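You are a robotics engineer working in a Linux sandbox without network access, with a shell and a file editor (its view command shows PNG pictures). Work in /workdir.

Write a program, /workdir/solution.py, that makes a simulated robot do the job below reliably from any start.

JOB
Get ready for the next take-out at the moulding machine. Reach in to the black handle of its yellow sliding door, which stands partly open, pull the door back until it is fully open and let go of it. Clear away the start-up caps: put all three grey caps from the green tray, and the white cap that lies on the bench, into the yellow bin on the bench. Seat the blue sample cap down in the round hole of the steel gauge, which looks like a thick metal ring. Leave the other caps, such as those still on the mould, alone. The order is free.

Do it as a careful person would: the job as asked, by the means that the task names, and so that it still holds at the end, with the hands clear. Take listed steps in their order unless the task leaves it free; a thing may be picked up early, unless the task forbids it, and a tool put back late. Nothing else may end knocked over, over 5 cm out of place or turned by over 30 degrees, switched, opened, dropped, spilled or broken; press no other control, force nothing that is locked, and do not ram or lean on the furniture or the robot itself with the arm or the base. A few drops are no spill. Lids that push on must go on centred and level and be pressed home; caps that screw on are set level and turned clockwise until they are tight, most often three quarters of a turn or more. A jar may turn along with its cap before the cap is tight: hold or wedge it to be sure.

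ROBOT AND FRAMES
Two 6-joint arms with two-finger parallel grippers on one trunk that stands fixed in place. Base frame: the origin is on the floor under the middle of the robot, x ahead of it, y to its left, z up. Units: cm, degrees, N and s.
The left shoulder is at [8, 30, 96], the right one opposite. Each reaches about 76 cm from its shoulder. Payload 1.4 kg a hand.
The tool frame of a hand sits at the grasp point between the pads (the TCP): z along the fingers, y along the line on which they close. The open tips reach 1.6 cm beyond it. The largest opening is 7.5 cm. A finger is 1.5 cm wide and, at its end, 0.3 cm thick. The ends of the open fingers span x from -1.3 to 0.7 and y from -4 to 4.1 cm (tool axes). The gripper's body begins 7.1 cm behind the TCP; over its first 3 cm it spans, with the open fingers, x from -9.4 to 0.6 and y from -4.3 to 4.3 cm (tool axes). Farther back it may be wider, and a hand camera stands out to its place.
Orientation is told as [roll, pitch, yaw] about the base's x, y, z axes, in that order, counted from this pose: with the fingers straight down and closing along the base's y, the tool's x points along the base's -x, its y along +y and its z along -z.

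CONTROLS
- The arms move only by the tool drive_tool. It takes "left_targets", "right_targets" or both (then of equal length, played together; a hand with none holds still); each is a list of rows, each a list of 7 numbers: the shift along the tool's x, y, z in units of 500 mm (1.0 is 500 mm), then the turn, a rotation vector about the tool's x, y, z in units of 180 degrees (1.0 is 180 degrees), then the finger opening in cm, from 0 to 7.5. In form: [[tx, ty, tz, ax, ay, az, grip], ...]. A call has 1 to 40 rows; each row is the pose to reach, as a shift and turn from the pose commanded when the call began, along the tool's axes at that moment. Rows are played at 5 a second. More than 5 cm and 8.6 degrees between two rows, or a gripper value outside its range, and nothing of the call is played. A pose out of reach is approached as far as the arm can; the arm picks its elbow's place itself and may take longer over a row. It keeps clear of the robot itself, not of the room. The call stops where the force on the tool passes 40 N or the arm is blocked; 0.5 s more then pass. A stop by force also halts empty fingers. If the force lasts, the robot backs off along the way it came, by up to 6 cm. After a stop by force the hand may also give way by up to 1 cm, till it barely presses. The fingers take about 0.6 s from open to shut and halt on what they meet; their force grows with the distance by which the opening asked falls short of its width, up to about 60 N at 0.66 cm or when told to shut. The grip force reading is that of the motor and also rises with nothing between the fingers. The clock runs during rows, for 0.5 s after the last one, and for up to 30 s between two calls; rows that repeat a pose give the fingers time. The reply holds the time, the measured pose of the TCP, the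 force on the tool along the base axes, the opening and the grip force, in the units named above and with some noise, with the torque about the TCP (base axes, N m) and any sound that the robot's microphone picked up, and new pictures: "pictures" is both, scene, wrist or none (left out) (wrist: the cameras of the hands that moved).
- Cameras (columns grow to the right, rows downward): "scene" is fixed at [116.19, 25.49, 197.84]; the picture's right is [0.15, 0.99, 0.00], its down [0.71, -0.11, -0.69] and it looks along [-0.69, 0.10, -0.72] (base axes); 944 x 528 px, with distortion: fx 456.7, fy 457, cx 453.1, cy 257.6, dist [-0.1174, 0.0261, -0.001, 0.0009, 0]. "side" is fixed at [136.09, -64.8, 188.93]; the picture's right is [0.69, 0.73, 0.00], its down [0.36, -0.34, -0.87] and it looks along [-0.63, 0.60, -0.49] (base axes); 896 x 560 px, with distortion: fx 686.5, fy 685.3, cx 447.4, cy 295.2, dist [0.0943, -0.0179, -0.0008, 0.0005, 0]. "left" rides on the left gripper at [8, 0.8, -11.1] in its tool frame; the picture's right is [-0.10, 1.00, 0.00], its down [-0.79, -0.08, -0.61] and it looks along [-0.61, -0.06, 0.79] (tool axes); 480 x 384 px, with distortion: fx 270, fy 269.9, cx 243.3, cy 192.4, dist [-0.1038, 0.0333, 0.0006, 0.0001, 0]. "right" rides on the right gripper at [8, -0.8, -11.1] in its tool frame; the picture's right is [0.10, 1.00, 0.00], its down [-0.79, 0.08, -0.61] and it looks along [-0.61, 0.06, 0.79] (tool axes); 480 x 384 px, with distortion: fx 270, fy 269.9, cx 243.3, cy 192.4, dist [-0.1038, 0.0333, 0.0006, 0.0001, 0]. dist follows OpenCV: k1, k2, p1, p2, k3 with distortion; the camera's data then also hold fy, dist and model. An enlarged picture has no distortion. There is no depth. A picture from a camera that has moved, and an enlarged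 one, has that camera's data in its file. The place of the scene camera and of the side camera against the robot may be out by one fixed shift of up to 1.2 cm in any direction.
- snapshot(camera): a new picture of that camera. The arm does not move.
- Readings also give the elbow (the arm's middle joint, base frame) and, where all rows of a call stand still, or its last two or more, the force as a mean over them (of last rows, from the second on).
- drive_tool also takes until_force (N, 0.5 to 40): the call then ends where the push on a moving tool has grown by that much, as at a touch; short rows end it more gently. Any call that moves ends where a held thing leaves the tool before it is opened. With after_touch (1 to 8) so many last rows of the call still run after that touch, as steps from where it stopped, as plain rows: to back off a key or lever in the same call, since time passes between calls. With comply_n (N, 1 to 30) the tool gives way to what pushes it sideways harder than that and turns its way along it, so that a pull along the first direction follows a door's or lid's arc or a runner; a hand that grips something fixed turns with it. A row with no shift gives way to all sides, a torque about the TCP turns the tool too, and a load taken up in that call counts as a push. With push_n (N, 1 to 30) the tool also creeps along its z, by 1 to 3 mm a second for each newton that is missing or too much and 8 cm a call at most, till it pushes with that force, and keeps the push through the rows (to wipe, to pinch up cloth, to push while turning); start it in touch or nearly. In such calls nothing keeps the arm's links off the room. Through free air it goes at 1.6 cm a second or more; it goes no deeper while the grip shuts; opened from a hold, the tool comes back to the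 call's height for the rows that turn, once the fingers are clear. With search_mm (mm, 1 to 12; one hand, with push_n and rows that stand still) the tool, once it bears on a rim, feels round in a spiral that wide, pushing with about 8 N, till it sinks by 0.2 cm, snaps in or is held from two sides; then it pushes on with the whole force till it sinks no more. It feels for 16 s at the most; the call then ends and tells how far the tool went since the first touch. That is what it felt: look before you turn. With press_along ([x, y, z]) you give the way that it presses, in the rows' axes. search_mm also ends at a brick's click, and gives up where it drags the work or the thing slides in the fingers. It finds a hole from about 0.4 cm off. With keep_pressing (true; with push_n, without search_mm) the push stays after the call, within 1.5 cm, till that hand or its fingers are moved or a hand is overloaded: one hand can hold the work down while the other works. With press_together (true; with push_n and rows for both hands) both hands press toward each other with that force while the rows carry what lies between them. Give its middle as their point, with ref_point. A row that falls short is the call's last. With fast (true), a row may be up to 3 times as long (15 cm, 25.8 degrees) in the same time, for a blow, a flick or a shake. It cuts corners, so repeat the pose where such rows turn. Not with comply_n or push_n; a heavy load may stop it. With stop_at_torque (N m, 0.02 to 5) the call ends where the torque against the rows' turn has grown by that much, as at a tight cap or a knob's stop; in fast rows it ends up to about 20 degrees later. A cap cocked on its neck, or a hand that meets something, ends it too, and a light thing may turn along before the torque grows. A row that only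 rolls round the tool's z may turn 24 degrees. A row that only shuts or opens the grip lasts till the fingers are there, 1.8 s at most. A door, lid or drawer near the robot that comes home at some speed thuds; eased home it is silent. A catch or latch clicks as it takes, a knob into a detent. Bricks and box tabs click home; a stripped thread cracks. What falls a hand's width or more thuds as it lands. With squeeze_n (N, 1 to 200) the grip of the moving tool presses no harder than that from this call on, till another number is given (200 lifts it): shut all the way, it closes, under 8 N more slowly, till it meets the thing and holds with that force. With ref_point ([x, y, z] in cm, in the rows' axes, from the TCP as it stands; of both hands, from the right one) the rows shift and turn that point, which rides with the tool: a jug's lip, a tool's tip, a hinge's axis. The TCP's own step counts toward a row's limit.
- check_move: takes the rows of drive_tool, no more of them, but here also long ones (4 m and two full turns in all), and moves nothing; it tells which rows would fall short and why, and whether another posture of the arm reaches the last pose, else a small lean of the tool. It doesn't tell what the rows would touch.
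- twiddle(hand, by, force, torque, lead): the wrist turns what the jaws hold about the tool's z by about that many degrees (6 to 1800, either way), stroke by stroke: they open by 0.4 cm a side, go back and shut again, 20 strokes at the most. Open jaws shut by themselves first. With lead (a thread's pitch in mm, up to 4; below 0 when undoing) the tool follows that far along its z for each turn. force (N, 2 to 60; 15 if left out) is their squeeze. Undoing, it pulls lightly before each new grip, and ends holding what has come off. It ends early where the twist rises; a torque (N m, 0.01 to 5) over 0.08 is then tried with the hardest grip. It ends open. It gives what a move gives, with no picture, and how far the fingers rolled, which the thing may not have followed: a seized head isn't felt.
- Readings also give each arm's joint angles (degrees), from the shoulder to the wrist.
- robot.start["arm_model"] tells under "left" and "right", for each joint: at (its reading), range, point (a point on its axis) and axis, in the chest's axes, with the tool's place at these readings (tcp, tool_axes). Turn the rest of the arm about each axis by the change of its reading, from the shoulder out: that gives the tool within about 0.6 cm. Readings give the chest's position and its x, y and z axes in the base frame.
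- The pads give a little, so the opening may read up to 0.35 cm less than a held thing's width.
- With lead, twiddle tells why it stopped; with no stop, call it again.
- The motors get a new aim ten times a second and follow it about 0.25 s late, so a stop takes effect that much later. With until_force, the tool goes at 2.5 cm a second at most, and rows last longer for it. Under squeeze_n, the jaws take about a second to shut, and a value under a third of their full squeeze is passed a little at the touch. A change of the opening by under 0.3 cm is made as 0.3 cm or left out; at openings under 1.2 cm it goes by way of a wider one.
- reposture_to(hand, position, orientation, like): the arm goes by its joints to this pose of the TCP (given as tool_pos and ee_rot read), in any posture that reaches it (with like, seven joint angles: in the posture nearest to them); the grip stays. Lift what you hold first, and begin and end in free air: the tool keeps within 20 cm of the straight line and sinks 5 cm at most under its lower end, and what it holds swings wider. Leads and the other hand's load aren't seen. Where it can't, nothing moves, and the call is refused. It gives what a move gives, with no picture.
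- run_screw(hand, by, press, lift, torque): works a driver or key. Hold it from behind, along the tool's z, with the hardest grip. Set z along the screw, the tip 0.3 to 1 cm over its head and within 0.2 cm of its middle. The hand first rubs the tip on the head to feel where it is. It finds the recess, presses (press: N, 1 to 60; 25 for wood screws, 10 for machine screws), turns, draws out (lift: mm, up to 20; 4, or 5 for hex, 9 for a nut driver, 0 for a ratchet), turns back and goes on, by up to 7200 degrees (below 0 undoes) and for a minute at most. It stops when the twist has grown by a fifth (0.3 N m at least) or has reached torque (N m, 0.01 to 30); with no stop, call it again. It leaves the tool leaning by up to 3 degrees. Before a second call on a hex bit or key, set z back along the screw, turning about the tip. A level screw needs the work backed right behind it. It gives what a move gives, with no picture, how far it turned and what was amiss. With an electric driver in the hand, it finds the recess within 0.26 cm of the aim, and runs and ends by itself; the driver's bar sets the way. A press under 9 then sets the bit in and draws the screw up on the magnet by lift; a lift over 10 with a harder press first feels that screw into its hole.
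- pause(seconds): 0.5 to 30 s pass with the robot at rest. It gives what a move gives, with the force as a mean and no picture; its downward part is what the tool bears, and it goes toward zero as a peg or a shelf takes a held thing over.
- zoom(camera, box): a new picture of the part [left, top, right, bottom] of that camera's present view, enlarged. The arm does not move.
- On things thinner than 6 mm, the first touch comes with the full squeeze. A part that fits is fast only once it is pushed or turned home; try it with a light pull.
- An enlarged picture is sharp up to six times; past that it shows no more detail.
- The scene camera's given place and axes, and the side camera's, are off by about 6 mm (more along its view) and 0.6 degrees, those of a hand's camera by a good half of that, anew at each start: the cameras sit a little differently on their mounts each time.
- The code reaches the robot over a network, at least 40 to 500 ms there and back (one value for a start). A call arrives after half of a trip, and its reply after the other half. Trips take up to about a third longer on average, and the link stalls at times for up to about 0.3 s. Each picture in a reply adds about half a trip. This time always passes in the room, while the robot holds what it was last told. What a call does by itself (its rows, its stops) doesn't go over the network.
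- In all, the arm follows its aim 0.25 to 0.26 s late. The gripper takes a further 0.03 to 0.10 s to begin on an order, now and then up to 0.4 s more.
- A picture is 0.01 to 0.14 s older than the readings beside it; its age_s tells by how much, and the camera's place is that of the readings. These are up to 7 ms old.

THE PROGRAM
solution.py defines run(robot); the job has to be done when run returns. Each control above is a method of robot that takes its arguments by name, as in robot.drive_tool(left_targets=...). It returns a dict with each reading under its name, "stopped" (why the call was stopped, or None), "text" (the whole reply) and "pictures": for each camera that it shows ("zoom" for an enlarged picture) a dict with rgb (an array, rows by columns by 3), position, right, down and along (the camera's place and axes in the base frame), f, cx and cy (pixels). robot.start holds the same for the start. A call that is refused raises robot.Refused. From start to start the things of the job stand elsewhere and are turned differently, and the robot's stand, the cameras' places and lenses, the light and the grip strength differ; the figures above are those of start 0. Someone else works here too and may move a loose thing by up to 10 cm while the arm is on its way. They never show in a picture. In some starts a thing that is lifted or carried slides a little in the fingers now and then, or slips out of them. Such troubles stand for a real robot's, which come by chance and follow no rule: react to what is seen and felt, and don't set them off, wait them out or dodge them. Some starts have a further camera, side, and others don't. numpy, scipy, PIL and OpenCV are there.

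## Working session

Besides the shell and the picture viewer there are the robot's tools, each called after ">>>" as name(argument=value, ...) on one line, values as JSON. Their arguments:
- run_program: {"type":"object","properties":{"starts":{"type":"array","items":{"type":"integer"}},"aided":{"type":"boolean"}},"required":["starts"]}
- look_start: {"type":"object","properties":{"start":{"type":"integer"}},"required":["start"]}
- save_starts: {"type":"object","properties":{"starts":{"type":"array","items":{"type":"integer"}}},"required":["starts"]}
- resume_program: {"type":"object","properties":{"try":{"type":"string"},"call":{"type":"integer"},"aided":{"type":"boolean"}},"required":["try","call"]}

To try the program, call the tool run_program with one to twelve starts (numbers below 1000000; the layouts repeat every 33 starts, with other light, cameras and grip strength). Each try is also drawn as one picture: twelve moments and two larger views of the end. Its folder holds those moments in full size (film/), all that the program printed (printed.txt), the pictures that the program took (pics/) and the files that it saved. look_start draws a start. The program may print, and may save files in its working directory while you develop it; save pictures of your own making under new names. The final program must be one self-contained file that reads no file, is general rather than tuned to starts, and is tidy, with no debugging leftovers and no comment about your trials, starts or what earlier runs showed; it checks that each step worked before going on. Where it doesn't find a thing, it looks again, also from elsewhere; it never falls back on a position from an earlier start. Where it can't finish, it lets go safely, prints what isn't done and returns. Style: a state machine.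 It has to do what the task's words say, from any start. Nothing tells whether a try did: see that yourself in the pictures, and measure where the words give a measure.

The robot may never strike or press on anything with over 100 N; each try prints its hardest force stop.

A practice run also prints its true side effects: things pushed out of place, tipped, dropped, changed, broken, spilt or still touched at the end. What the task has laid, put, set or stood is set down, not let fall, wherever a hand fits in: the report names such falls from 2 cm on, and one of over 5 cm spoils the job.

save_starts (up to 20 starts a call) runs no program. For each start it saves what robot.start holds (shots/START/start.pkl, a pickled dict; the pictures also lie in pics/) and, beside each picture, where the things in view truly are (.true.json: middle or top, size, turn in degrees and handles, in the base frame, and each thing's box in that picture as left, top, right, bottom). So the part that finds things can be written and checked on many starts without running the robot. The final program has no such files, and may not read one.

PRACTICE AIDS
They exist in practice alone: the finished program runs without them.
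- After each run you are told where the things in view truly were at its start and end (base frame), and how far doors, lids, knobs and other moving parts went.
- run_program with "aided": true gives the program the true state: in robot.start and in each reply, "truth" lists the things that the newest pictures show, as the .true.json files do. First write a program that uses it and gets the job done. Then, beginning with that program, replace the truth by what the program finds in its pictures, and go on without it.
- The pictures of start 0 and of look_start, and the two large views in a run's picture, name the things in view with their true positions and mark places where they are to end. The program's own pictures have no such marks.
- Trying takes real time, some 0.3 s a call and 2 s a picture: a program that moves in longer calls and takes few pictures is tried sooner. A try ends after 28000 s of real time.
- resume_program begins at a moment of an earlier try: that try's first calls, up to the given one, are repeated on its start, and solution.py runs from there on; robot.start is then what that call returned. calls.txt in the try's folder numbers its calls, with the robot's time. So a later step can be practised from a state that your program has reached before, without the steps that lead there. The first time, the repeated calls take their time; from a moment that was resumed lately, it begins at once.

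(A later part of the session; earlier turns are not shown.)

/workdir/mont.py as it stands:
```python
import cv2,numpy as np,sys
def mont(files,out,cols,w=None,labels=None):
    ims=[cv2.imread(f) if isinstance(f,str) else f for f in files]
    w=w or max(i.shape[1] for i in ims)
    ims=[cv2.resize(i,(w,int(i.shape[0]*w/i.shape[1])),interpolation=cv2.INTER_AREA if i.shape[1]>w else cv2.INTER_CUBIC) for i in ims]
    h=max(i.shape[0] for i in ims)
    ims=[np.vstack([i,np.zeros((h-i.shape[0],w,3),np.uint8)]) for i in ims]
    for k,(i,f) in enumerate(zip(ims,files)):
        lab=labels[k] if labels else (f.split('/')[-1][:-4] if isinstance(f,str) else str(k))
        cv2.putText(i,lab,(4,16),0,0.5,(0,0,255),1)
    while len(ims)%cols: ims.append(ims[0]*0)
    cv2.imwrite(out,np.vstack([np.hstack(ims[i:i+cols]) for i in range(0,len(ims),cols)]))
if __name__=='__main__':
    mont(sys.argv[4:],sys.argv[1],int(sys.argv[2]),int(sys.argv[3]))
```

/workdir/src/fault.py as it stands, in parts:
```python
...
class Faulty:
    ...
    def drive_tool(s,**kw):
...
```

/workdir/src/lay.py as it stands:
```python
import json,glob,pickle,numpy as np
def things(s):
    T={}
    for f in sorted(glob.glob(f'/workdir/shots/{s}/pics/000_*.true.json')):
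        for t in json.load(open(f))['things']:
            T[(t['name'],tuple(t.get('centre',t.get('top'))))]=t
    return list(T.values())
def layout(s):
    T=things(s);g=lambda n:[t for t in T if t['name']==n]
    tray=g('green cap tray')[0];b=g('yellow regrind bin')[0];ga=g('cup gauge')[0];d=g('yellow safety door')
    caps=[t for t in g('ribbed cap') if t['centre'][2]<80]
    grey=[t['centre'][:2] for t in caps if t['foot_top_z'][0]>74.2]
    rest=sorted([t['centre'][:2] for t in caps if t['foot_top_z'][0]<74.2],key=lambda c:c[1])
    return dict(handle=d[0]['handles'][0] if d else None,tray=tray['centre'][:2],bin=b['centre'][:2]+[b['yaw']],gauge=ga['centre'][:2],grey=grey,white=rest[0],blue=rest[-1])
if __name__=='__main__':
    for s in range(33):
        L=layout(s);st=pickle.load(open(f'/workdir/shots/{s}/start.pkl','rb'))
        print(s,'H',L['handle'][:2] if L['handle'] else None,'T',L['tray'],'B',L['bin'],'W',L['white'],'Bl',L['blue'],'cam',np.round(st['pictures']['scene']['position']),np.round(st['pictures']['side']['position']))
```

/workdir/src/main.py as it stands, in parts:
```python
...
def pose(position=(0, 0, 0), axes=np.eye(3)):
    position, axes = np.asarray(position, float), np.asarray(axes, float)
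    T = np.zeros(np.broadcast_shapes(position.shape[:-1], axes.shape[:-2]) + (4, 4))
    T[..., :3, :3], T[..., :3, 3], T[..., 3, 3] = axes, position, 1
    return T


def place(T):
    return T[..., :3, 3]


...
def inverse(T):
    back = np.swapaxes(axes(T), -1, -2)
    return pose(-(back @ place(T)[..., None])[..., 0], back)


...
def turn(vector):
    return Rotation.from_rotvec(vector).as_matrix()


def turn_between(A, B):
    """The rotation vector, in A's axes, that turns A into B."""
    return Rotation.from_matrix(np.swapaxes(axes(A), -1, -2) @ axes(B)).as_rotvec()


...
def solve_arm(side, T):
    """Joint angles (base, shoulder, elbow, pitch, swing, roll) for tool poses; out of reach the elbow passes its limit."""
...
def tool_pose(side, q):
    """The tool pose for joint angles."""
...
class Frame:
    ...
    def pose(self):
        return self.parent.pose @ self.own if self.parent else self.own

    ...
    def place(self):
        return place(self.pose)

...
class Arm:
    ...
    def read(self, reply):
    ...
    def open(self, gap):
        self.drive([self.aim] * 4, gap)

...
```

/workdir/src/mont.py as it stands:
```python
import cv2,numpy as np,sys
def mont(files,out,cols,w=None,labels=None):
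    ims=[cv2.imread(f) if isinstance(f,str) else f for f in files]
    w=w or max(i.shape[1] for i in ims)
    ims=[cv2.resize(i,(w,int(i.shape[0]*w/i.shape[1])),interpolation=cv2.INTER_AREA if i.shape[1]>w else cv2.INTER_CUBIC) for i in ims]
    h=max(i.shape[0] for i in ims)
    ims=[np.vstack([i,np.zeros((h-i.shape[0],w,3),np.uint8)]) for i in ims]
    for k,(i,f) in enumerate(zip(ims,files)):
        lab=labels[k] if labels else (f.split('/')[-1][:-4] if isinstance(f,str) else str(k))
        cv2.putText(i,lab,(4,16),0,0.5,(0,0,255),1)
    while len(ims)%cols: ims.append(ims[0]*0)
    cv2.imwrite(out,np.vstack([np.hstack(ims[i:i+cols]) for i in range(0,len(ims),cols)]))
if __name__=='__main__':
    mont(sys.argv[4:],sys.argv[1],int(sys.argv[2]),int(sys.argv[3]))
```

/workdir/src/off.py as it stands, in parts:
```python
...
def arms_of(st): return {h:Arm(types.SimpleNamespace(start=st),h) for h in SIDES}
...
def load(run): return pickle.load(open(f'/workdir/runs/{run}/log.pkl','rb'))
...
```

>>> run_program(starts=[330,331,332,333,334,335,336,337,338,339,340,341], aided=false)

```text
start 330: the program ran to its end; ended at 336 s after 153 calls; force stops 0; side effects: none; picture: runs/030_start330/film.png
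truly, at the start (base frame, cm): yellow safety door middle [6.4, 70.6, 151.0], slid to 50.0 (shut 0.0, open 82.0); ribbed cap middle [47.0, 26.9, 75.7], turned 0.0 degrees; yellow regrind bin middle [62.6, -1.3, 79.0], turned 0.0 degrees; ribbed cap middle [53.5, 27.2, 75.7], turned 40.0 degrees; ribbed cap middle [47.2, 20.4, 75.7], turned 80.0 degrees; ribbed cap middle [46.0, 38.0, 75.3], turned 68.0 degrees; bore of the cup gauge top [59.0, 40.4, 74.4], turned 0.0 degrees; ribbed cap middle [33.7, 10.9, 75.3], turned 164.0 degrees; green cap tray middle [57.0, 21.4, 75.7], turned 0.0 degrees; cup gauge middle [59.0, 40.4, 75.0], turned 0.0 degrees; left bench drawer middle [65.0, 8.3, 61.6], slid to 0.0 (shut 0.0, open 36.0)
truly, at the end (base frame, cm): yellow safety door middle [-25.6, 70.6, 151.0], slid to 82.0 (shut 0.0, open 82.0); ribbed cap middle [65.0, 0.8, 75.7], turned -4.0 degrees; yellow regrind bin middle [62.6, -1.3, 79.0], turned 0.0 degrees; ribbed cap middle [59.3, 2.8, 75.7], turned 44.0 degrees; ribbed cap middle [59.0, -5.2, 75.7], turned 89.0 degrees; ribbed cap middle [59.0, 40.3, 75.8], turned 56.0 degrees; bore of the cup gauge top [59.0, 40.3, 74.4], turned 0.0 degrees; ribbed cap middle [66.9, -5.9, 75.7], turned -172.0 degrees
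truly, parts that move: yellow safety door slides from 0 (shut) to 820 (open) mm: 500 at the start, 500 to 820 on the way, 820 at the end; left bench drawer slides from 0 (shut) to 360 (open) mm: 0 at the start, 0 to 0 on the way, 0 at the end

start 331: the program ran to its end; ended at 347 s after 152 calls; force stops 0; side effects: none; picture: runs/030_start331/film.png
truly, at the start (base frame, cm): yellow safety door middle [6.4, 55.6, 151.0], slid to 50.0 (shut 0.0, open 82.0); ribbed cap middle [47.0, 25.6, 75.7], turned 0.0 degrees; yellow regrind bin middle [60.9, -8.5, 79.0], turned 60.0 degrees; ribbed cap middle [53.5, 25.9, 75.7], turned 40.0 degrees; ribbed cap middle [47.2, 19.1, 75.7], turned 80.0 degrees; ribbed cap middle [49.9, 35.5, 75.3], turned 180.0 degrees; bore of the cup gauge top [59.0, 39.1, 74.4], turned 0.0 degrees; ribbed cap middle [38.5, -11.9, 75.3], turned -171.0 degrees; green cap tray middle [57.0, 20.1, 75.7], turned 0.0 degrees; cup gauge middle [59.0, 39.1, 75.0], turned 0.0 degrees; left bench drawer middle [65.0, -6.7, 61.6], slid to 0.0 (shut 0.0, open 36.0)
truly, at the end (base frame, cm): yellow safety door middle [-25.6, 55.6, 151.0], slid to 82.0 (shut 0.0, open 82.0); ribbed cap middle [61.0, -15.8, 75.7], turned 13.0 degrees; yellow regrind bin middle [60.9, -8.5, 79.0], turned 60.0 degrees; ribbed cap middle [63.2, -3.9, 75.7], turned 11.0 degrees; ribbed cap middle [55.6, -9.1, 75.7], turned 93.0 degrees; ribbed cap middle [59.0, 38.9, 75.8], turned 121.0 degrees; bore of the cup gauge top [59.0, 38.9, 74.4], turned 0.0 degrees; ribbed cap middle [64.0, -10.3, 75.7], turned -136.0 degrees
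truly, parts that move: yellow safety door slides from 0 (shut) to 820 (open) mm: 500 at the start, 500 to 820 on the way, 820 at the end; left bench drawer slides from 0 (shut) to 360 (open) mm: 0 at the start, 0 to 0 on the way, 0 at the end; mould cleaner spray button slides from 0 (shut) to 3 (open) mm: -0 at the start, -0 to -0 on the way, -0 at the end

start 332: the program ran to its end; ended at 422 s after 155 calls; force stops 0; side effects: none; picture: runs/030_start332/film.png
truly, at the start (base frame, cm): yellow safety door middle [6.4, 55.6, 151.0], slid to 50.0 (shut 0.0, open 82.0); ribbed cap middle [47.0, 17.7, 75.7], turned 0.0 degrees; yellow regrind bin middle [73.5, -14.5, 79.0], turned 171.0 degrees; ribbed cap middle [53.5, 18.0, 75.7], turned 40.0 degrees; ribbed cap middle [47.2, 11.2, 75.7], turned 80.0 degrees; ribbed cap middle [41.7, 30.4, 75.3], turned 23.0 degrees; bore of the cup gauge top [59.0, 31.2, 74.4], turned 0.0 degrees; ribbed cap middle [34.7, -4.9, 75.3], turned -166.0 degrees; cup gauge middle [59.0, 31.2, 75.0], turned 0.0 degrees; green cap tray middle [57.0, 12.2, 75.7], turned 0.0 degrees; left bench drawer middle [65.0, -6.7, 61.6], slid to 0.0 (shut 0.0, open 36.0)
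truly, at the end (base frame, cm): yellow safety door middle [-25.6, 55.6, 151.0], slid to 82.0 (shut 0.0, open 82.0); ribbed cap middle [76.7, -19.8, 75.7], turned 40.0 degrees; yellow regrind bin middle [71.1, -14.7, 79.0], turned 174.0 degrees; ribbed cap middle [69.8, -19.3, 75.7], turned 107.0 degrees; ribbed cap middle [68.6, -12.1, 75.7], turned 34.0 degrees; ribbed cap middle [58.9, 31.4, 75.8], turned 37.0 degrees; bore of the cup gauge top [58.9, 31.4, 74.4], turned 0.0 degrees; ribbed cap middle [64.8, -16.8, 76.9], turned 126.0 degrees
truly, parts that move: yellow safety door slides from 0 (shut) to 820 (open) mm: 500 at the start, 500 to 820 on the way, 820 at the end; left bench drawer slides from 0 (shut) to 360 (open) mm: 0 at the start, 0 to 0 on the way, 0 at the end; bench scale tare button slides from 0 (shut) to 2 (open) mm: -0 at the start, -0 to -0 on the way, -0 at the end; mould cleaner spray button slides from 0 (shut) to 3 (open) mm: -0 at the start, -0 to -0 on the way, -0 at the end

start 333: the program ran to its end; ended at 323 s after 153 calls; force stops 0; side effects: none; picture: runs/030_start333/film.png
truly, at the start (base frame, cm): yellow safety door middle [1.4, 70.6, 151.0], slid to 50.0 (shut 0.0, open 82.0); ribbed cap middle [38.1, 37.5, 75.7], turned 0.0 degrees; yellow regrind bin middle [58.3, 9.1, 79.0], turned 6.0 degrees; ribbed cap middle [44.6, 37.8, 75.7], turned 40.0 degrees; ribbed cap middle [38.3, 31.0, 75.7], turned 80.0 degrees; ribbed cap middle [35.7, 60.6, 75.3], turned -158.0 degrees; bore of the cup gauge top [50.1, 51.0, 74.4], turned 0.0 degrees; ribbed cap middle [30.7, -1.7, 75.3], turned -180.0 degrees; green cap tray middle [48.1, 32.0, 75.7], turned 0.0 degrees; cup gauge middle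 [50.1, 51.0, 75.0], turned 0.0 degrees; left bench drawer middle [60.0, 8.3, 61.6], slid to 0.0 (shut 0.0, open 36.0)
truly, at the end (base frame, cm): yellow safety door middle [-30.6, 70.6, 151.0], slid to 82.0 (shut 0.0, open 82.0); ribbed cap middle [56.7, 9.1, 75.7], turned -5.0 degrees; yellow regrind bin middle [58.3, 9.1, 79.0], turned 6.0 degrees; ribbed cap middle [52.2, 5.3, 75.7], turned 36.0 degrees; ribbed cap middle [63.7, 13.6, 75.7], turned 7.0 degrees; ribbed cap middle [49.9, 51.2, 75.8], turned 150.0 degrees; bore of the cup gauge top [49.9, 51.2, 74.4], turned 0.0 degrees; ribbed cap middle [52.3, 12.8, 75.7], turned -115.0 degrees; green cap tray middle [48.1, 32.0, 75.7], turned 0.0 degrees
truly, parts that move: yellow safety door slides from 0 (shut) to 820 (open) mm: 500 at the start, 500 to 820 on the way, 820 at the end; left bench drawer slides from 0 (shut) to 360 (open) mm: 0 at the start, 0 to 0 on the way, 0 at the end; bench scale tare button slides from 0 (shut) to 2 (open) mm: -0 at the start, -0 to -0 on the way, -0 at the end

start 334: the program ran to its end; ended at 400 s after 155 calls; force stops 0; side effects: none; picture: runs/030_start334/film.png
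truly, at the start (base frame, cm): yellow safety door middle [1.4, 70.6, 151.0], slid to 50.0 (shut 0.0, open 82.0); ribbed cap middle [45.8, 37.5, 75.7], turned 0.0 degrees; yellow regrind bin middle [65.8, 3.2, 79.0], turned -139.0 degrees; ribbed cap middle [52.3, 37.8, 75.7], turned 40.0 degrees; ribbed cap middle [46.0, 31.0, 75.7], turned 80.0 degrees; ribbed cap middle [33.0, 47.3, 75.3], turned 107.0 degrees; bore of the cup gauge top [57.8, 51.0, 74.4], turned 0.0 degrees; ribbed cap middle [42.2, 16.2, 75.3], turned -46.0 degrees; green cap tray middle [55.8, 32.0, 75.7], turned 0.0 degrees; cup gauge middle [57.8, 51.0, 75.0], turned 0.0 degrees; left bench drawer middle [60.0, 8.3, 61.6], slid to 0.0 (shut 0.0, open 36.0)
truly, at the end (base frame, cm): yellow safety door middle [-30.6, 70.6, 151.0], slid to 82.0 (shut 0.0, open 82.0); ribbed cap middle [73.3, 4.8, 75.7], turned -63.0 degrees; yellow regrind bin middle [65.8, 3.2, 79.0], turned -139.0 degrees; ribbed cap middle [61.6, 0.0, 75.7], turned 61.0 degrees; ribbed cap middle [65.9, 5.5, 75.7], turned 97.0 degrees; ribbed cap middle [57.8, 50.8, 75.8], turned 79.0 degrees; bore of the cup gauge top [57.8, 50.8, 74.4], turned 1.0 degrees; ribbed cap middle [67.7, -1.2, 75.7], turned -68.0 degrees
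truly, parts that move: yellow safety door slides from 0 (shut) to 820 (open) mm: 500 at the start, 500 to 820 on the way, 820 at the end; left bench drawer slides from 0 (shut) to 360 (open) mm: 0 at the start, 0 to 0 on the way, 0 at the end; bench scale tare button slides from 0 (shut) to 2 (open) mm: -0 at the start, -0 to -0 on the way, -0 at the end; mould cleaner spray button slides from 0 (shut) to 3 (open) mm: -0 at the start, -0 to -0 on the way, -0 at the end

start 335: the program ran to its end; ended at 388 s after 153 calls; force stops 0; side effects: none; picture: runs/030_start335/film.png
truly, at the start (base frame, cm): yellow safety door middle [1.4, 65.6, 151.0], slid to 50.0 (shut 0.0, open 82.0); ribbed cap middle [42.0, 28.1, 75.7], turned 0.0 degrees; yellow regrind bin middle [58.1, -1.7, 79.0], turned -23.0 degrees; ribbed cap middle [48.5, 28.4, 75.7], turned 40.0 degrees; ribbed cap middle [42.2, 21.6, 75.7], turned 80.0 degrees; ribbed cap middle [30.2, 38.1, 75.3], turned 168.0 degrees; bore of the cup gauge top [54.0, 41.6, 74.4], turned 0.0 degrees; ribbed cap middle [38.5, -5.1, 75.3], turned -148.0 degrees; green cap tray middle [52.0, 22.6, 75.7], turned 0.0 degrees; cup gauge middle [54.0, 41.6, 75.0], turned 0.0 degrees; left bench drawer middle [60.0, 3.3, 61.6], slid to 0.0 (shut 0.0, open 36.0)
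truly, at the end (base frame, cm): yellow safety door middle [-30.6, 65.6, 151.0], slid to 82.0 (shut 0.0, open 82.0); ribbed cap middle [62.4, 0.7, 75.7], turned -92.0 degrees; yellow regrind bin middle [58.1, -1.7, 79.0], turned -23.0 degrees; ribbed cap middle [54.9, 4.6, 75.7], turned 18.0 degrees; ribbed cap middle [52.4, -1.5, 75.7], turned 69.0 degrees; ribbed cap middle [53.8, 41.9, 75.8], turned 144.0 degrees; bore of the cup gauge top [53.8, 41.9, 74.4], turned -1.0 degrees; ribbed cap middle [62.2, -7.3, 75.7], turned -97.0 degrees; green cap tray middle [52.0, 22.6, 75.7], turned 0.0 degrees
truly, parts that move: yellow safety door slides from 0 (shut) to 820 (open) mm: 500 at the start, 500 to 820 on the way, 820 at the end; left bench drawer slides from 0 (shut) to 360 (open) mm: 0 at the start, 0 to 0 on the way, 0 at the end; mould cleaner spray button slides from 0 (shut) to 3 (open) mm: -0 at the start, -0 to -0 on the way, -0 at the end

start 336: the program ran to its end; ended at 428 s after 160 calls; force stops 0; side effects: none; picture: runs/030_start336/film.png
truly, at the start (base frame, cm): yellow safety door middle [6.4, 55.6, 151.0], slid to 50.0 (shut 0.0, open 82.0); ribbed cap middle [47.0, 27.0, 75.7], turned 0.0 degrees; yellow regrind bin middle [62.8, -3.7, 79.0], turned -110.0 degrees; ribbed cap middle [53.5, 27.3, 75.7], turned 40.0 degrees; ribbed cap middle [47.2, 20.5, 75.7], turned 80.0 degrees; ribbed cap middle [38.3, 37.7, 75.3], turned -28.0 degrees; bore of the cup gauge top [59.0, 40.5, 74.4], turned 0.0 degrees; ribbed cap middle [44.0, -11.1, 75.3], turned 19.0 degrees; green cap tray middle [57.0, 21.5, 75.7], turned 0.0 degrees; cup gauge middle [59.0, 40.5, 75.0], turned 0.0 degrees; left bench drawer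 middle [65.0, -6.7, 61.6], slid to 0.0 (shut 0.0, open 36.0)
truly, at the end (base frame, cm): yellow safety door middle [-25.6, 55.6, 151.0], slid to 82.0 (shut 0.0, open 82.0); ribbed cap middle [63.5, -11.2, 75.7], turned 75.0 degrees; yellow regrind bin middle [62.8, -3.7, 79.0], turned -110.0 degrees; ribbed cap middle [64.6, 1.3, 75.7], turned 23.0 degrees; ribbed cap middle [57.3, -5.6, 75.7], turned 110.0 degrees; ribbed cap middle [59.0, 40.4, 75.8], turned -40.0 degrees; bore of the cup gauge top [59.0, 40.4, 74.4], turned 0.0 degrees; ribbed cap middle [63.3, -5.3, 75.7], turned -35.0 degrees
truly, parts that move: yellow safety door slides from 0 (shut) to 820 (open) mm: 500 at the start, 500 to 820 on the way, 820 at the end; left bench drawer slides from 0 (shut) to 360 (open) mm: 0 at the start, 0 to 0 on the way, 0 at the end; mould cleaner spray button slides from 0 (shut) to 3 (open) mm: -0 at the start, -0 to -0 on the way, -0 at the end

start 337: the program ran to its end; ended at 378 s after 159 calls; force stops 0; side effects: none; picture: runs/030_start337/film.png
truly, at the start (base frame, cm): yellow safety door middle [1.4, 75.6, 151.0], slid to 50.0 (shut 0.0, open 82.0); ribbed cap middle [42.0, 36.2, 75.7], turned 0.0 degrees; yellow regrind bin middle [57.4, 6.3, 79.0], turned 93.0 degrees; ribbed cap middle [48.5, 36.5, 75.7], turned 40.0 degrees; ribbed cap middle [42.2, 29.7, 75.7], turned 80.0 degrees; ribbed cap middle [33.2, 58.8, 75.3], turned 36.0 degrees; bore of the cup gauge top [54.0, 49.7, 74.4], turned 0.0 degrees; ribbed cap middle [29.7, 19.4, 75.3], turned -62.0 degrees; green cap tray middle [52.0, 30.7, 75.7], turned 0.0 degrees; cup gauge middle [54.0, 49.7, 75.0], turned 0.0 degrees; left bench drawer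 middle [60.0, 13.3, 61.6], slid to 0.0 (shut 0.0, open 36.0)
truly, at the end (base frame, cm): yellow safety door middle [-30.6, 75.6, 151.0], slid to 82.0 (shut 0.0, open 82.0); ribbed cap middle [54.0, 0.1, 75.7], turned -7.0 degrees; yellow regrind bin middle [57.4, 6.3, 79.0], turned 93.0 degrees; ribbed cap middle [53.6, 6.6, 75.7], turned 36.0 degrees; ribbed cap middle [61.4, 12.7, 75.7], turned 5.0 degrees; ribbed cap middle [54.0, 49.7, 75.8], turned 27.0 degrees; bore of the cup gauge top [54.0, 49.7, 74.4], turned 0.0 degrees; ribbed cap middle [53.4, 12.5, 75.7], turned 0.0 degrees; green cap tray middle [52.0, 30.7, 75.7], turned 0.0 degrees
truly, parts that move: yellow safety door slides from 0 (shut) to 820 (open) mm: 500 at the start, 500 to 820 on the way, 820 at the end; left bench drawer slides from 0 (shut) to 360 (open) mm: 0 at the start, 0 to 0 on the way, 0 at the end; mould cleaner spray button slides from 0 (shut) to 3 (open) mm: -0 at the start, -0 to -0 on the way, -0 at the end
Setback in pick_sample: the cap is no longer at its place

start 338: the program ran to its end; ended at 354 s after 154 calls; force stops 0; side effects: none; picture: runs/030_start338/film.png
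truly, at the start (base frame, cm): yellow safety door middle [1.4, 70.6, 151.0], slid to 50.0 (shut 0.0, open 82.0); ribbed cap middle [42.0, 33.9, 75.7], turned 0.0 degrees; yellow regrind bin middle [60.7, 4.9, 79.0], turned 19.0 degrees; ribbed cap middle [48.5, 34.2, 75.7], turned 40.0 degrees; ribbed cap middle [42.2, 27.4, 75.7], turned 80.0 degrees; ribbed cap middle [39.8, 51.3, 75.3], turned -167.0 degrees; bore of the cup gauge top [54.0, 47.4, 74.4], turned 0.0 degrees; ribbed cap middle [32.3, 5.0, 75.3], turned -114.0 degrees; green cap tray middle [52.0, 28.4, 75.7], turned 0.0 degrees; cup gauge middle [54.0, 47.4, 75.0], turned 0.0 degrees; left bench drawer middle [60.0, 8.3, 61.6], slid to 0.0 (shut 0.0, open 36.0)
truly, at the end (base frame, cm): yellow safety door middle [-30.6, 70.6, 151.0], slid to 82.0 (shut 0.0, open 82.0); ribbed cap middle [65.4, 10.6, 75.7], turned -78.0 degrees; yellow regrind bin middle [60.7, 4.9, 79.0], turned 19.0 degrees; ribbed cap middle [54.0, 6.9, 75.7], turned 44.0 degrees; ribbed cap middle [55.9, 0.5, 75.7], turned 100.0 degrees; ribbed cap middle [54.0, 47.2, 75.8], turned 169.0 degrees; bore of the cup gauge top [54.0, 47.2, 74.4], turned 1.0 degrees; ribbed cap middle [59.7, 7.2, 75.7], turned -43.0 degrees; green cap tray middle [52.0, 28.4, 75.7], turned 0.0 degrees
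truly, parts that move: yellow safety door slides from 0 (shut) to 820 (open) mm: 500 at the start, 500 to 820 on the way, 820 at the end; left bench drawer slides from 0 (shut) to 360 (open) mm: 0 at the start, 0 to 0 on the way, 0 at the end; bench scale tare button slides from 0 (shut) to 2 (open) mm: -0 at the start, -0 to -0 on the way, -0 at the end; mould cleaner spray button slides from 0 (shut) to 3 (open) mm: -0 at the start, -0 to -0 on the way, -0 at the end

start 339: the program ran to its end; ended at 384 s after 176 calls; force stops 1, the hardest at 40 N; side effects: ribbed cap was let fall 2 cm into its place; picture: runs/030_start339/film.png
truly, at the start (base frame, cm): yellow safety door middle [26.4, 45.6, 151.0], slid to 50.0 (shut 0.0, open 82.0); ribbed cap middle [60.2, 12.5, 75.7], turned 0.0 degrees; yellow regrind bin middle [76.3, -20.8, 79.0], turned -55.0 degrees; ribbed cap middle [66.7, 12.8, 75.7], turned 40.0 degrees; ribbed cap middle [60.4, 6.0, 75.7], turned 80.0 degrees; ribbed cap middle [54.7, 36.2, 75.3], turned 42.0 degrees; bore of the cup gauge top [72.2, 26.0, 74.4], turned 0.0 degrees; ribbed cap middle [57.4, -22.6, 75.3], turned 160.0 degrees; cup gauge middle [72.2, 26.0, 75.0], turned 0.0 degrees; green cap tray middle [70.2, 7.0, 75.7], turned 0.0 degrees
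truly, at the end (base frame, cm): yellow safety door middle [-5.6, 45.6, 151.0], slid to 82.0 (shut 0.0, open 82.0); ribbed cap middle [76.8, -13.9, 75.7], turned 27.0 degrees; yellow regrind bin middle [76.2, -20.8, 79.0], turned -55.0 degrees; ribbed cap middle [79.0, -23.3, 75.7], turned 6.0 degrees; ribbed cap middle [74.6, -19.6, 75.7], turned 88.0 degrees; ribbed cap middle [72.0, 25.6, 75.8], turned 24.0 degrees; bore of the cup gauge top [72.0, 25.6, 74.4], turned 0.0 degrees; ribbed cap middle [69.3, -17.6, 76.9], turned 42.0 degrees
truly, parts that move: yellow safety door slides from 0 (shut) to 820 (open) mm: 500 at the start, 500 to 820 on the way, 820 at the end; left bench drawer slides from 0 (shut) to 360 (open) mm: 0 at the start, 0 to 0 on the way, 0 at the end
Setback in deliver: the cap does not get down into the bin

start 340: the program ran to its end; ended at 300 s after 149 calls; force stops 0; side effects: none; picture: runs/030_start340/film.png
truly, at the start (base frame, cm): yellow safety door middle [1.4, 70.6, 151.0], slid to 50.0 (shut 0.0, open 82.0); ribbed cap middle [42.0, 32.5, 75.7], turned 0.0 degrees; yellow regrind bin middle [59.8, 6.3, 79.0], turned 0.0 degrees; ribbed cap middle [48.5, 32.8, 75.7], turned 40.0 degrees; ribbed cap middle [42.2, 26.0, 75.7], turned 80.0 degrees; ribbed cap middle [41.4, 55.8, 75.3], turned 13.0 degrees; bore of the cup gauge top [54.0, 46.0, 74.4], turned 0.0 degrees; ribbed cap middle [32.9, 13.0, 75.3], turned -88.0 degrees; green cap tray middle [52.0, 27.0, 75.7], turned 0.0 degrees; cup gauge middle [54.0, 46.0, 75.0], turned 0.0 degrees; left bench drawer middle [60.0, 8.3, 61.6], slid to 0.0 (shut 0.0, open 36.0)
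truly, at the end (base frame, cm): yellow safety door middle [-30.6, 70.6, 151.0], slid to 82.0 (shut 0.0, open 82.0); ribbed cap middle [59.4, 9.5, 75.7], turned 1.0 degrees; yellow regrind bin middle [59.8, 6.3, 79.0], turned 0.0 degrees; ribbed cap middle [53.8, 10.8, 75.7], turned 50.0 degrees; ribbed cap middle [53.5, 3.2, 75.7], turned 87.0 degrees; ribbed cap middle [54.0, 45.8, 75.8], turned -18.0 degrees; bore of the cup gauge top [54.0, 45.8, 74.4], turned 0.0 degrees; ribbed cap middle [66.2, 10.5, 75.7], turned -129.0 degrees; green cap tray middle [52.0, 27.0, 75.7], turned 0.0 degrees
truly, parts that move: yellow safety door slides from 0 (shut) to 820 (open) mm: 500 at the start, 500 to 820 on the way, 820 at the end; left bench drawer slides from 0 (shut) to 360 (open) mm: 0 at the start, 0 to 0 on the way, 0 at the end; bench scale tare button slides from 0 (shut) to 2 (open) mm: -0 at the start, -0 to -0 on the way, -0 at the end; mould cleaner spray button slides from 0 (shut) to 3 (open) mm: -0 at the start, -0 to -0 on the way, -0 at the end

start 341: the program ran to its end; ended at 361 s after 155 calls; force stops 0; side effects: none; picture: runs/030_start341/film.png
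truly, at the start (base frame, cm): yellow safety door middle [1.4, 70.6, 151.0], slid to 50.0 (shut 0.0, open 82.0); ribbed cap middle [42.0, 32.1, 75.7], turned 0.0 degrees; yellow regrind bin middle [56.1, 0.7, 79.0], turned 2.0 degrees; ribbed cap middle [48.5, 32.4, 75.7], turned 40.0 degrees; ribbed cap middle [42.2, 25.6, 75.7], turned 80.0 degrees; ribbed cap middle [30.7, 40.0, 75.3], turned -100.0 degrees; bore of the cup gauge top [54.0, 45.6, 74.4], turned 0.0 degrees; ribbed cap middle [36.7, 8.8, 75.3], turned -114.0 degrees; green cap tray middle [52.0, 26.6, 75.7], turned 0.0 degrees; cup gauge middle [54.0, 45.6, 75.0], turned 0.0 degrees; left bench drawer middle [60.0, 8.3, 61.6], slid to 0.0 (shut 0.0, open 36.0)
truly, at the end (base frame, cm): yellow safety door middle [-30.6, 70.6, 151.0], slid to 82.0 (shut 0.0, open 82.0); ribbed cap middle [62.2, 4.9, 75.7], turned -87.0 degrees; yellow regrind bin middle [56.1, 0.7, 79.0], turned 2.0 degrees; ribbed cap middle [49.9, 4.9, 75.7], turned 40.0 degrees; ribbed cap middle [49.8, -1.5, 75.7], turned 83.0 degrees; ribbed cap middle [53.8, 45.8, 75.8], turned -114.0 degrees; bore of the cup gauge top [53.8, 45.8, 74.4], turned -1.0 degrees; ribbed cap middle [55.6, 3.0, 75.7], turned -89.0 degrees; green cap tray middle [52.0, 26.6, 75.7], turned 0.0 degrees
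truly, parts that move: yellow safety door slides from 0 (shut) to 820 (open) mm: 500 at the start, 500 to 820 on the way, 820 at the end; left bench drawer slides from 0 (shut) to 360 (open) mm: 0 at the start, 0 to 0 on the way, 0 at the end; mould cleaner spray button slides from 0 (shut) to 3 (open) mm: -0 at the start, -0 to -0 on the way, -0 at the end
```

```bash
cd /workdir; cp src/main.py /tmp/sol_v2_ok.py; export OMP_NUM_THREADS=1 OPENBLAS_NUM_THREADS=1; cat > /tmp/e3.py <<'E'
import sys; sys.path.insert(0,'/workdir/src')
from off import *
log=load('029_start240');arms=arms_of(log[0][2]);h='right';aim=arms[h].pose
for n,(name,kw,r) in enumerate(log[:66]):
    if not n or not(kw.get('hand')==h or h+'_targets' in kw): continue
    before=arms[h].pose;arms[h].read(r)
    if name=='reposture_to': aim=before;continue
    A=[aim@pose(np.array(x[:3])*50,turn(np.array(x[3:6])*np.pi)) for x in kw[h+'_targets']]
    if n>=64:
        for T in A: print(n,np.round(place(T),2),np.round(solve_arm(h,T),1))
        print('  read',arms[h].joints,r['time'])
    aim=A[-1]
import pickle;pickle.dump(log[64][1],open('/tmp/k64.pkl','wb'));print(log[63][2].get('time'),log[62][2]['time'])
E
python3 /tmp/e3.py; grep -n "drive_tool" runs/030_start339/calls.txt | sed -n 1,3p; cat runs/030_start339/calls.txt | sed -n 55,80p | tr '\n' ';'
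```

```text
64 [ 75.76 -24.18  92.08] [ 10.5  67.4  35.9  16.6 -14.8 -40.7]
64 [ 75.79 -24.04  91.49] [ 10.6  67.7  36.7  15.5 -14.7 -40.8]
64 [ 75.84 -23.88  90.79] [ 10.7  68.1  37.5  14.4 -14.6 -40.9]
64 [ 75.88 -23.74  90.  ] [ 10.8  68.6  38.3  13.2 -14.5 -41. ]
64 [ 75.93 -23.67  89.14] [ 10.9  69.2  38.9  11.9 -14.5 -41. ]
64 [ 76.03 -23.68  88.59] [ 10.8  70.7  36.8  13.3 -14.4 -40.8]
64 [ 76.04 -23.71  87.63] [ 10.8  72.4  34.9  14.4 -14.3 -40.6]
64 [ 76.05 -23.74  86.66] [ 10.7  74.2  32.7  15.7 -14.3 -40.4]
64 [ 75.96 -23.76  85.34] [ 10.7  75.   33.9  14.3 -14.2 -40.3]
64 [ 75.95 -23.77  84.43] [ 10.7  75.5  34.9  12.7 -14.2 -40.3]
64 [ 75.94 -23.77  83.56] [ 10.7  76.1  35.6  11.4 -14.2 -40.3]
64 [ 76.06 -23.78  83.13] [ 10.6  78.2  32.   13.7 -14.2 -40.2]
64 [ 76.07 -23.82  82.43] [ 10.6  80.3  28.7  15.7 -14.1 -40.2]
64 [ 76.08 -23.85  81.84] [ 10.6  82.4  25.2  17.8 -14.1 -40.1]
64 [ 76.07 -23.87  81.38] [ 10.5  84.5  21.7  19.7 -14.  -40.1]
64 [ 76.07 -23.87  81.38] [ 10.5  84.5  21.7  19.7 -14.  -40.1]
  read [ 10.43  83.39  19.07  18.26 -14.22 -40.13] 178.2
65 [ 76.21 -23.87  81.75] [ 10.5  84.2  21.8  19.4 -14.  -40.1]
65 [ 76.34 -23.86  82.12] [ 10.5  83.9  21.8  19.1 -14.1 -40.1]
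65 [ 76.47 -23.86  82.48] [ 10.5  83.7  21.8  18.9 -14.1 -40.1]
65 [ 76.6  -23.85  82.85] [ 10.5  83.5  21.7  18.6 -14.1 -40.1]
65 [ 76.74 -23.84  83.22] [ 10.5  83.4  21.5  18.4 -14.1 -40.1]
65 [ 76.87 -23.84  83.59] [ 10.5  83.3  21.2  18.3 -14.1 -40.1]
65 [ 77.   -23.83  83.96] [ 10.5  83.2  20.9  18.2 -14.2 -40.1]
65 [ 77.13 -23.82  84.32] [ 10.4  83.2  20.4  18.1 -14.2 -40.1]
65 [ 77.27 -23.82  84.69] [ 10.4  83.2  19.8  18.2 -14.2 -40.1]
65 [ 77.4  -23.81  85.06] [ 10.4  83.4  19.1  18.3 -14.2 -40.1]
  read [ 10.37  84.42  24.16  17.97 -14.42 -40.18] 179.8
None 173.5
2:2 12.8 s drive_tool
4:4 18.2 s drive_tool
6:6 21.7 s drive_tool
55 151.5 s drive_tool;56 155.5 s drive_tool;57 155.6 s snapshot;58 165.9 s drive_tool;59 166.0 s snapshot;60 169.8 s drive_tool;61 169.8 s snapshot;62 173.0 s drive_tool;63 175.4 s drive_tool;64 177.6 s drive_tool;65 180.2 s drive_tool;66 181.4 s drive_tool;67 181.5 s snapshot;68 186.9 s drive_tool;69 186.9 s snapshot;70 191.4 s drive_tool;71 192.4 s drive_tool;72 195.4 s drive_tool;73 196.2 s reposture_to;74 199.0 s drive_tool;75 199.1 s snapshot;76 204.5 s drive_tool;77 204.6 s snapshot;78 208.9 s drive_tool;79 210.5 s drive_tool;80 214.8 s drive_tool;
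```

```bash
cd /workdir; cat > solution.py <<'E'
import pickle,numpy as np
def run(robot):
    kw=pickle.load(open('/tmp/k64.pkl','rb'))
    def show(tag,r):
        caps=[(x['centre'],x.get('tilt')) for x in r.get('truth',[]) if x['name']=='ribbed cap' and x['centre'][1]<-20 and x['centre'][0]>70]
        b=[x['centre'] for x in r.get('truth',[]) if 'bin' in x['name']]
        print(tag,r['time'],r['right_tool_pos'],r['right_joint angles'],r['right_wrist_force'],r['stopped'],caps,b)
    show('down',robot.drive_tool(**kw))
    for k in range(8): show('hold',robot.pause(seconds=0.5))
E
```

```text
(no output)
```

>>> resume_program(try="029_start240", call=63, aided=true)

```text
start 240: the program ran to its end; ended at 187 s after 9 calls; force stops 0; side effects: good cap is still touched; picture: runs/031_start240/film.png
truly, at the start (base frame, cm): yellow safety door middle [26.4, 45.6, 151.0], slid to 50.0 (shut 0.0, open 82.0); ribbed cap middle [60.2, 12.5, 75.7], turned 0.0 degrees; yellow regrind bin middle [76.3, -20.8, 79.0], turned -55.0 degrees; ribbed cap middle [66.7, 12.8, 75.7], turned 40.0 degrees; ribbed cap middle [60.4, 6.0, 75.7], turned 80.0 degrees; ribbed cap middle [54.7, 36.2, 75.3], turned 42.0 degrees; bore of the cup gauge top [72.2, 26.0, 74.4], turned 0.0 degrees; ribbed cap middle [57.4, -22.6, 75.3], turned 160.0 degrees; cup gauge middle [72.2, 26.0, 75.0], turned 0.0 degrees; green cap tray middle [70.2, 7.0, 75.7], turned 0.0 degrees
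truly, at the end (base frame, cm): yellow safety door middle [26.4, 45.6, 151.0], slid to 50.0 (shut 0.0, open 82.0); ribbed cap middle [72.1, -15.8, 78.3], turned 16.0 degrees; yellow regrind bin middle [75.7, -21.0, 79.0], turned -54.0 degrees; ribbed cap middle [75.2, -22.8, 78.5], turned 32.0 degrees; ribbed cap middle [71.8, -17.8, 75.7], turned 84.0 degrees; ribbed cap middle [54.7, 36.2, 75.3], turned 42.0 degrees; bore of the cup gauge top [72.2, 26.0, 74.4], turned 0.0 degrees; ribbed cap middle [57.4, -22.6, 75.3], turned 160.0 degrees; left bench drawer middle [85.0, -16.7, 61.6], slid to 0.0 (shut 0.0, open 36.0); green cap tray middle [70.2, 7.0, 75.7], turned 0.0 degrees
truly, parts that move: yellow safety door slides from 0 (shut) to 820 (open) mm: 500 at the start, 500 to 500 on the way, 500 at the end; left bench drawer slides from 0 (shut) to 360 (open) mm: 0 at the start, 0 to 0 on the way, 0 at the end
down 177.6 [76.7, -23.98, 83.03] [10.4, 82.4, 0.0, 23.9, 16.8, 104.4, -40.2] [-4.4, -0.9, 0.6] None [([75.0, -22.9, 77.1], 36)] [[75.8, -21.0, 79.0]]
hold 178.7 [76.28, -23.98, 82.45] [10.5, 82.5, 0.0, 24.1, 18.1, 104.4, -40.2] [-11.7, -1.8, 2.0] None [([75.2, -22.8, 78.5], 37)] [[75.7, -21.0, 79.0]]
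hold 179.9 [76.28, -23.98, 82.45] [10.5, 82.5, 0.0, 24.1, 18.1, 104.4, -40.2] [-11.0, -1.3, 2.1] None [([75.2, -22.8, 78.5], 37)] [[75.7, -21.0, 79.0]]
hold 181.0 [76.28, -23.98, 82.45] [10.5, 82.5, 0.0, 24.1, 18.1, 104.4, -40.2] [-10.3, -1.9, 1.7] None [([75.2, -22.8, 78.5], 37)] [[75.7, -21.0, 79.0]]
hold 182.1 [76.29, -23.98, 82.45] [10.5, 82.5, 0.0, 24.1, 18.1, 104.4, -40.2] [-10.3, -1.7, 1.3] None [([75.2, -22.8, 78.5], 37)] [[75.7, -21.0, 79.0]]
hold 183.2 [76.29, -23.97, 82.45] [10.5, 82.5, 0.0, 24.0, 18.1, 104.3, -40.2] [-10.0, -2.0, 2.0] None [([75.2, -22.8, 78.5], 37)] [[75.7, -21.0, 79.0]]
hold 184.4 [76.29, -23.97, 82.45] [10.5, 82.6, 0.0, 24.0, 18.1, 104.3, -40.2] [-9.3, -1.5, 2.0] None [([75.2, -22.8, 78.5], 37)] [[75.7, -21.0, 79.0]]
hold 185.5 [76.29, -23.97, 82.45] [10.5, 82.6, 0.0, 24.0, 18.1, 104.3, -40.2] [-10.5, -0.9, 2.1] None [([75.2, -22.8, 78.5], 37)] [[75.7, -21.0, 79.0]]
hold 186.7 [76.3, -23.97, 82.45] [10.5, 82.6, 0.0, 24.0, 18.1, 104.3, -40.2] [-9.0, -2.7, 1.3] None [([75.2, -22.8, 78.5], 37)] [[75.7, -21.0, 79.0]]
```

```bash
cd /workdir; export OMP_NUM_THREADS=1 OPENBLAS_NUM_THREADS=1; cat > /tmp/e4.py <<'E'
import sys; sys.path.insert(0,'/workdir/src')
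from off import *
import pickle
log=load('029_start240');arms=arms_of(log[0][2]);h='right';aim=arms[h].pose
for n,(name,kw,r) in enumerate(log[:65]):
    if not n or not(kw.get('hand')==h or h+'_targets' in kw): continue
    before=arms[h].pose;arms[h].read(r)
    if name=='reposture_to': aim=before;continue
    A=[aim@pose(np.array(x[:3])*50,turn(np.array(x[3:6])*np.pi)) for x in kw[h+'_targets']]
    if n==64: pickle.dump((aim,np.array(A)),open('/tmp/a64.pkl','wb'))
    aim=A[-1]
E
python3 /tmp/e4.py; cat > solution.py <<'E'
import pickle,sys,numpy as np
sys.path.insert(0,'/workdir/src')
from main import *
def run(robot):
    aim,A=pickle.load(open('/tmp/a64.pkl','rb'))
    def show(tag,r):
        caps=[(x['centre'],x.get('tilt')) for x in r.get('truth',[]) if x['name']=='ribbed cap' and x['centre'][1]<-20 and x['centre'][0]>70]
        b=[x['centre'] for x in r.get('truth',[]) if 'bin' in x['name']]
        print(tag,r['time'],r['right_tool_pos'],r['right_joint angles'],r['right_wrist_force'],r['stopped'],caps,b)
    def go(P):
        nonlocal aim
        P=np.array(P);rows=np.c_[place(inverse(aim)@P)/50,turn_between(aim,P)/np.pi,np.zeros(len(P))];aim=P[-1]
        return robot.drive_tool(right_targets=rows.tolist())
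    show('first',go(A[:11]))
    for k in range(11,15):
        q0,q1=solve_arm('right',aim),solve_arm('right',A[k])
        show('aim %s %s'%(np.round(place(A[k]),1),np.round(q1[1:4],1)),go(tool_pose('right',np.linspace(q0,q1,4)[1:])))
        show('   hold',robot.pause(seconds=0.5))
E
```

```text
(no output)
```

>>> resume_program(try="029_start240", call=63, aided=true)

```text
start 240: the program ran to its end; ended at 186 s after 9 calls; force stops 0; side effects: good cap is still touched; regrind bin is still touched; picture: runs/032_start240/film.png
truly, at the start (base frame, cm): yellow safety door middle [26.4, 45.6, 151.0], slid to 50.0 (shut 0.0, open 82.0); ribbed cap middle [60.2, 12.5, 75.7], turned 0.0 degrees; yellow regrind bin middle [76.3, -20.8, 79.0], turned -55.0 degrees; ribbed cap middle [66.7, 12.8, 75.7], turned 40.0 degrees; ribbed cap middle [60.4, 6.0, 75.7], turned 80.0 degrees; ribbed cap middle [54.7, 36.2, 75.3], turned 42.0 degrees; bore of the cup gauge top [72.2, 26.0, 74.4], turned 0.0 degrees; ribbed cap middle [57.4, -22.6, 75.3], turned 160.0 degrees; cup gauge middle [72.2, 26.0, 75.0], turned 0.0 degrees; green cap tray middle [70.2, 7.0, 75.7], turned 0.0 degrees
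truly, at the end (base frame, cm): yellow safety door middle [26.4, 45.6, 151.0], slid to 50.0 (shut 0.0, open 82.0); ribbed cap middle [72.5, -15.9, 78.3], turned 18.0 degrees; yellow regrind bin middle [76.0, -20.9, 79.0], turned -55.0 degrees; ribbed cap middle [75.1, -22.8, 78.3], turned 32.0 degrees; ribbed cap middle [72.3, -18.1, 75.7], turned 87.0 degrees; ribbed cap middle [54.7, 36.2, 75.3], turned 42.0 degrees; bore of the cup gauge top [72.2, 26.0, 74.4], turned 0.0 degrees; ribbed cap middle [57.4, -22.6, 75.3], turned 160.0 degrees; left bench drawer middle [85.0, -16.7, 61.6], slid to 0.0 (shut 0.0, open 36.0); green cap tray middle [70.2, 7.0, 75.7], turned 0.0 degrees
truly, parts that move: yellow safety door slides from 0 (shut) to 820 (open) mm: 500 at the start, 500 to 500 on the way, 500 at the end; left bench drawer slides from 0 (shut) to 360 (open) mm: 0 at the start, 0 to 0 on the way, 0 at the end
first 176.5 [76.07, -23.91, 84.41] [10.6, 75.4, 0.0, 35.6, 11.5, 104.4, -40.5] [-2.6, -1.0, 2.1] None [([76.0, -22.7, 80.5], 39)] [[76.1, -20.8, 79.0]]
aim [ 76.1 -23.8  83.1] [78.2 32.  13.7] 177.7 [76.01, -23.98, 83.51] [10.6, 77.1, 0.0, 33.6, 12.9, 104.4, -40.4] [-7.3, -2.5, 1.0] None [([75.8, -22.8, 79.5], 38)] [[76.1, -20.8, 79.0]]
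   hold 178.9 [76.01, -23.97, 83.51] [10.6, 77.1, 0.0, 33.6, 12.9, 104.4, -40.4] [-6.3, -1.6, 0.1] None [([75.8, -22.8, 79.5], 38)] [[76.1, -20.8, 79.0]]
aim [ 76.1 -23.8  82.4] [80.3 28.7 15.7] 180.1 [76.16, -23.98, 83.33] [10.5, 78.7, 0.0, 30.6, 14.5, 104.4, -40.4] [-6.5, -1.3, 0.7] None [([75.8, -22.7, 79.4], 38)] [[76.1, -20.8, 79.0]]
   hold 181.2 [76.15, -23.98, 83.32] [10.5, 78.7, 0.0, 30.6, 14.6, 104.4, -40.4] [-6.1, -2.5, 1.5] None [([75.8, -22.7, 79.4], 38)] [[76.1, -20.8, 79.0]]
aim [ 76.1 -23.8  81.8] [82.4 25.2 17.8] 182.4 [76.7, -23.89, 83.88] [10.5, 81.9, 0.0, 23.3, 17.9, 104.4, -40.2] [-11.3, -1.7, 2.5] None [([75.1, -22.9, 78.2], 37)] [[76.1, -20.9, 79.0]]
   hold 183.6 [76.31, -23.96, 83.04] [10.5, 82.3, 0.0, 23.4, 18.9, 104.4, -40.2] [-12.6, -2.7, 2.0] None [([75.2, -22.8, 79.1], 38)] [[76.0, -20.9, 79.0]]
aim [ 76.1 -23.9  81.4] [84.5 21.7 19.7] 184.8 [76.28, -23.93, 82.2] [10.5, 83.1, 0.0, 23.2, 18.5, 104.4, -40.2] [-12.0, -2.9, 2.0] None [([75.1, -22.8, 78.3], 37)] [[76.0, -20.9, 79.0]]
   hold 185.9 [76.27, -23.93, 82.2] [10.5, 83.1, 0.0, 23.3, 18.5, 104.4, -40.2] [-9.6, -1.4, 2.1] None [([75.1, -22.8, 78.3], 37)] [[76.0, -20.9, 79.0]]
```

```bash
cd /workdir; cat > solution.py <<'E'
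import pickle,sys,numpy as np
sys.path.insert(0,'/workdir/src')
from main import *
def run(robot):
    aim,A=pickle.load(open('/tmp/a64.pkl','rb'))
    def show(tag,r):
        caps=[x['centre'] for x in r.get('truth',[]) if x['name']=='ribbed cap' and x['centre'][1]<-20 and x['centre'][0]>70]
        print(tag,r['time'],r['right_tool_pos'],np.array(r['right_joint angles'])[[1,3,4]],r['right_wrist_force'],r['stopped'],caps)
    def go(P):
        nonlocal aim
        P=np.array(P);rows=np.c_[place(inverse(aim)@P)/50,turn_between(aim,P)/np.pi,np.zeros(len(P))];aim=P[-1]
        return robot.drive_tool(right_targets=rows.tolist())
    up=np.array([0,-12,0,0,0,0])
    q0=solve_arm('right',aim)
    show('first',go(tool_pose('right',np.linspace(q0,solve_arm('right',A[10])+up,10)[1:])))
    for k in (11,12,13,14,13,12,11,10):
        q0,q1=solve_arm('right',aim),solve_arm('right',A[k])+up
        show('aim %s %s'%(np.round(place(tool_pose('right',q1)),1),np.round(q1[1:4],1)),go(tool_pose('right',np.linspace(q0,q1,4)[1:])))
        show('   hold',robot.pause(seconds=0.5))
    Q=solve_arm('right',A[11:])+up
    show('quick',go(tool_pose('right',Q)))
    show('   hold',robot.pause(seconds=0.5))
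E
```

```text
(no output)
```

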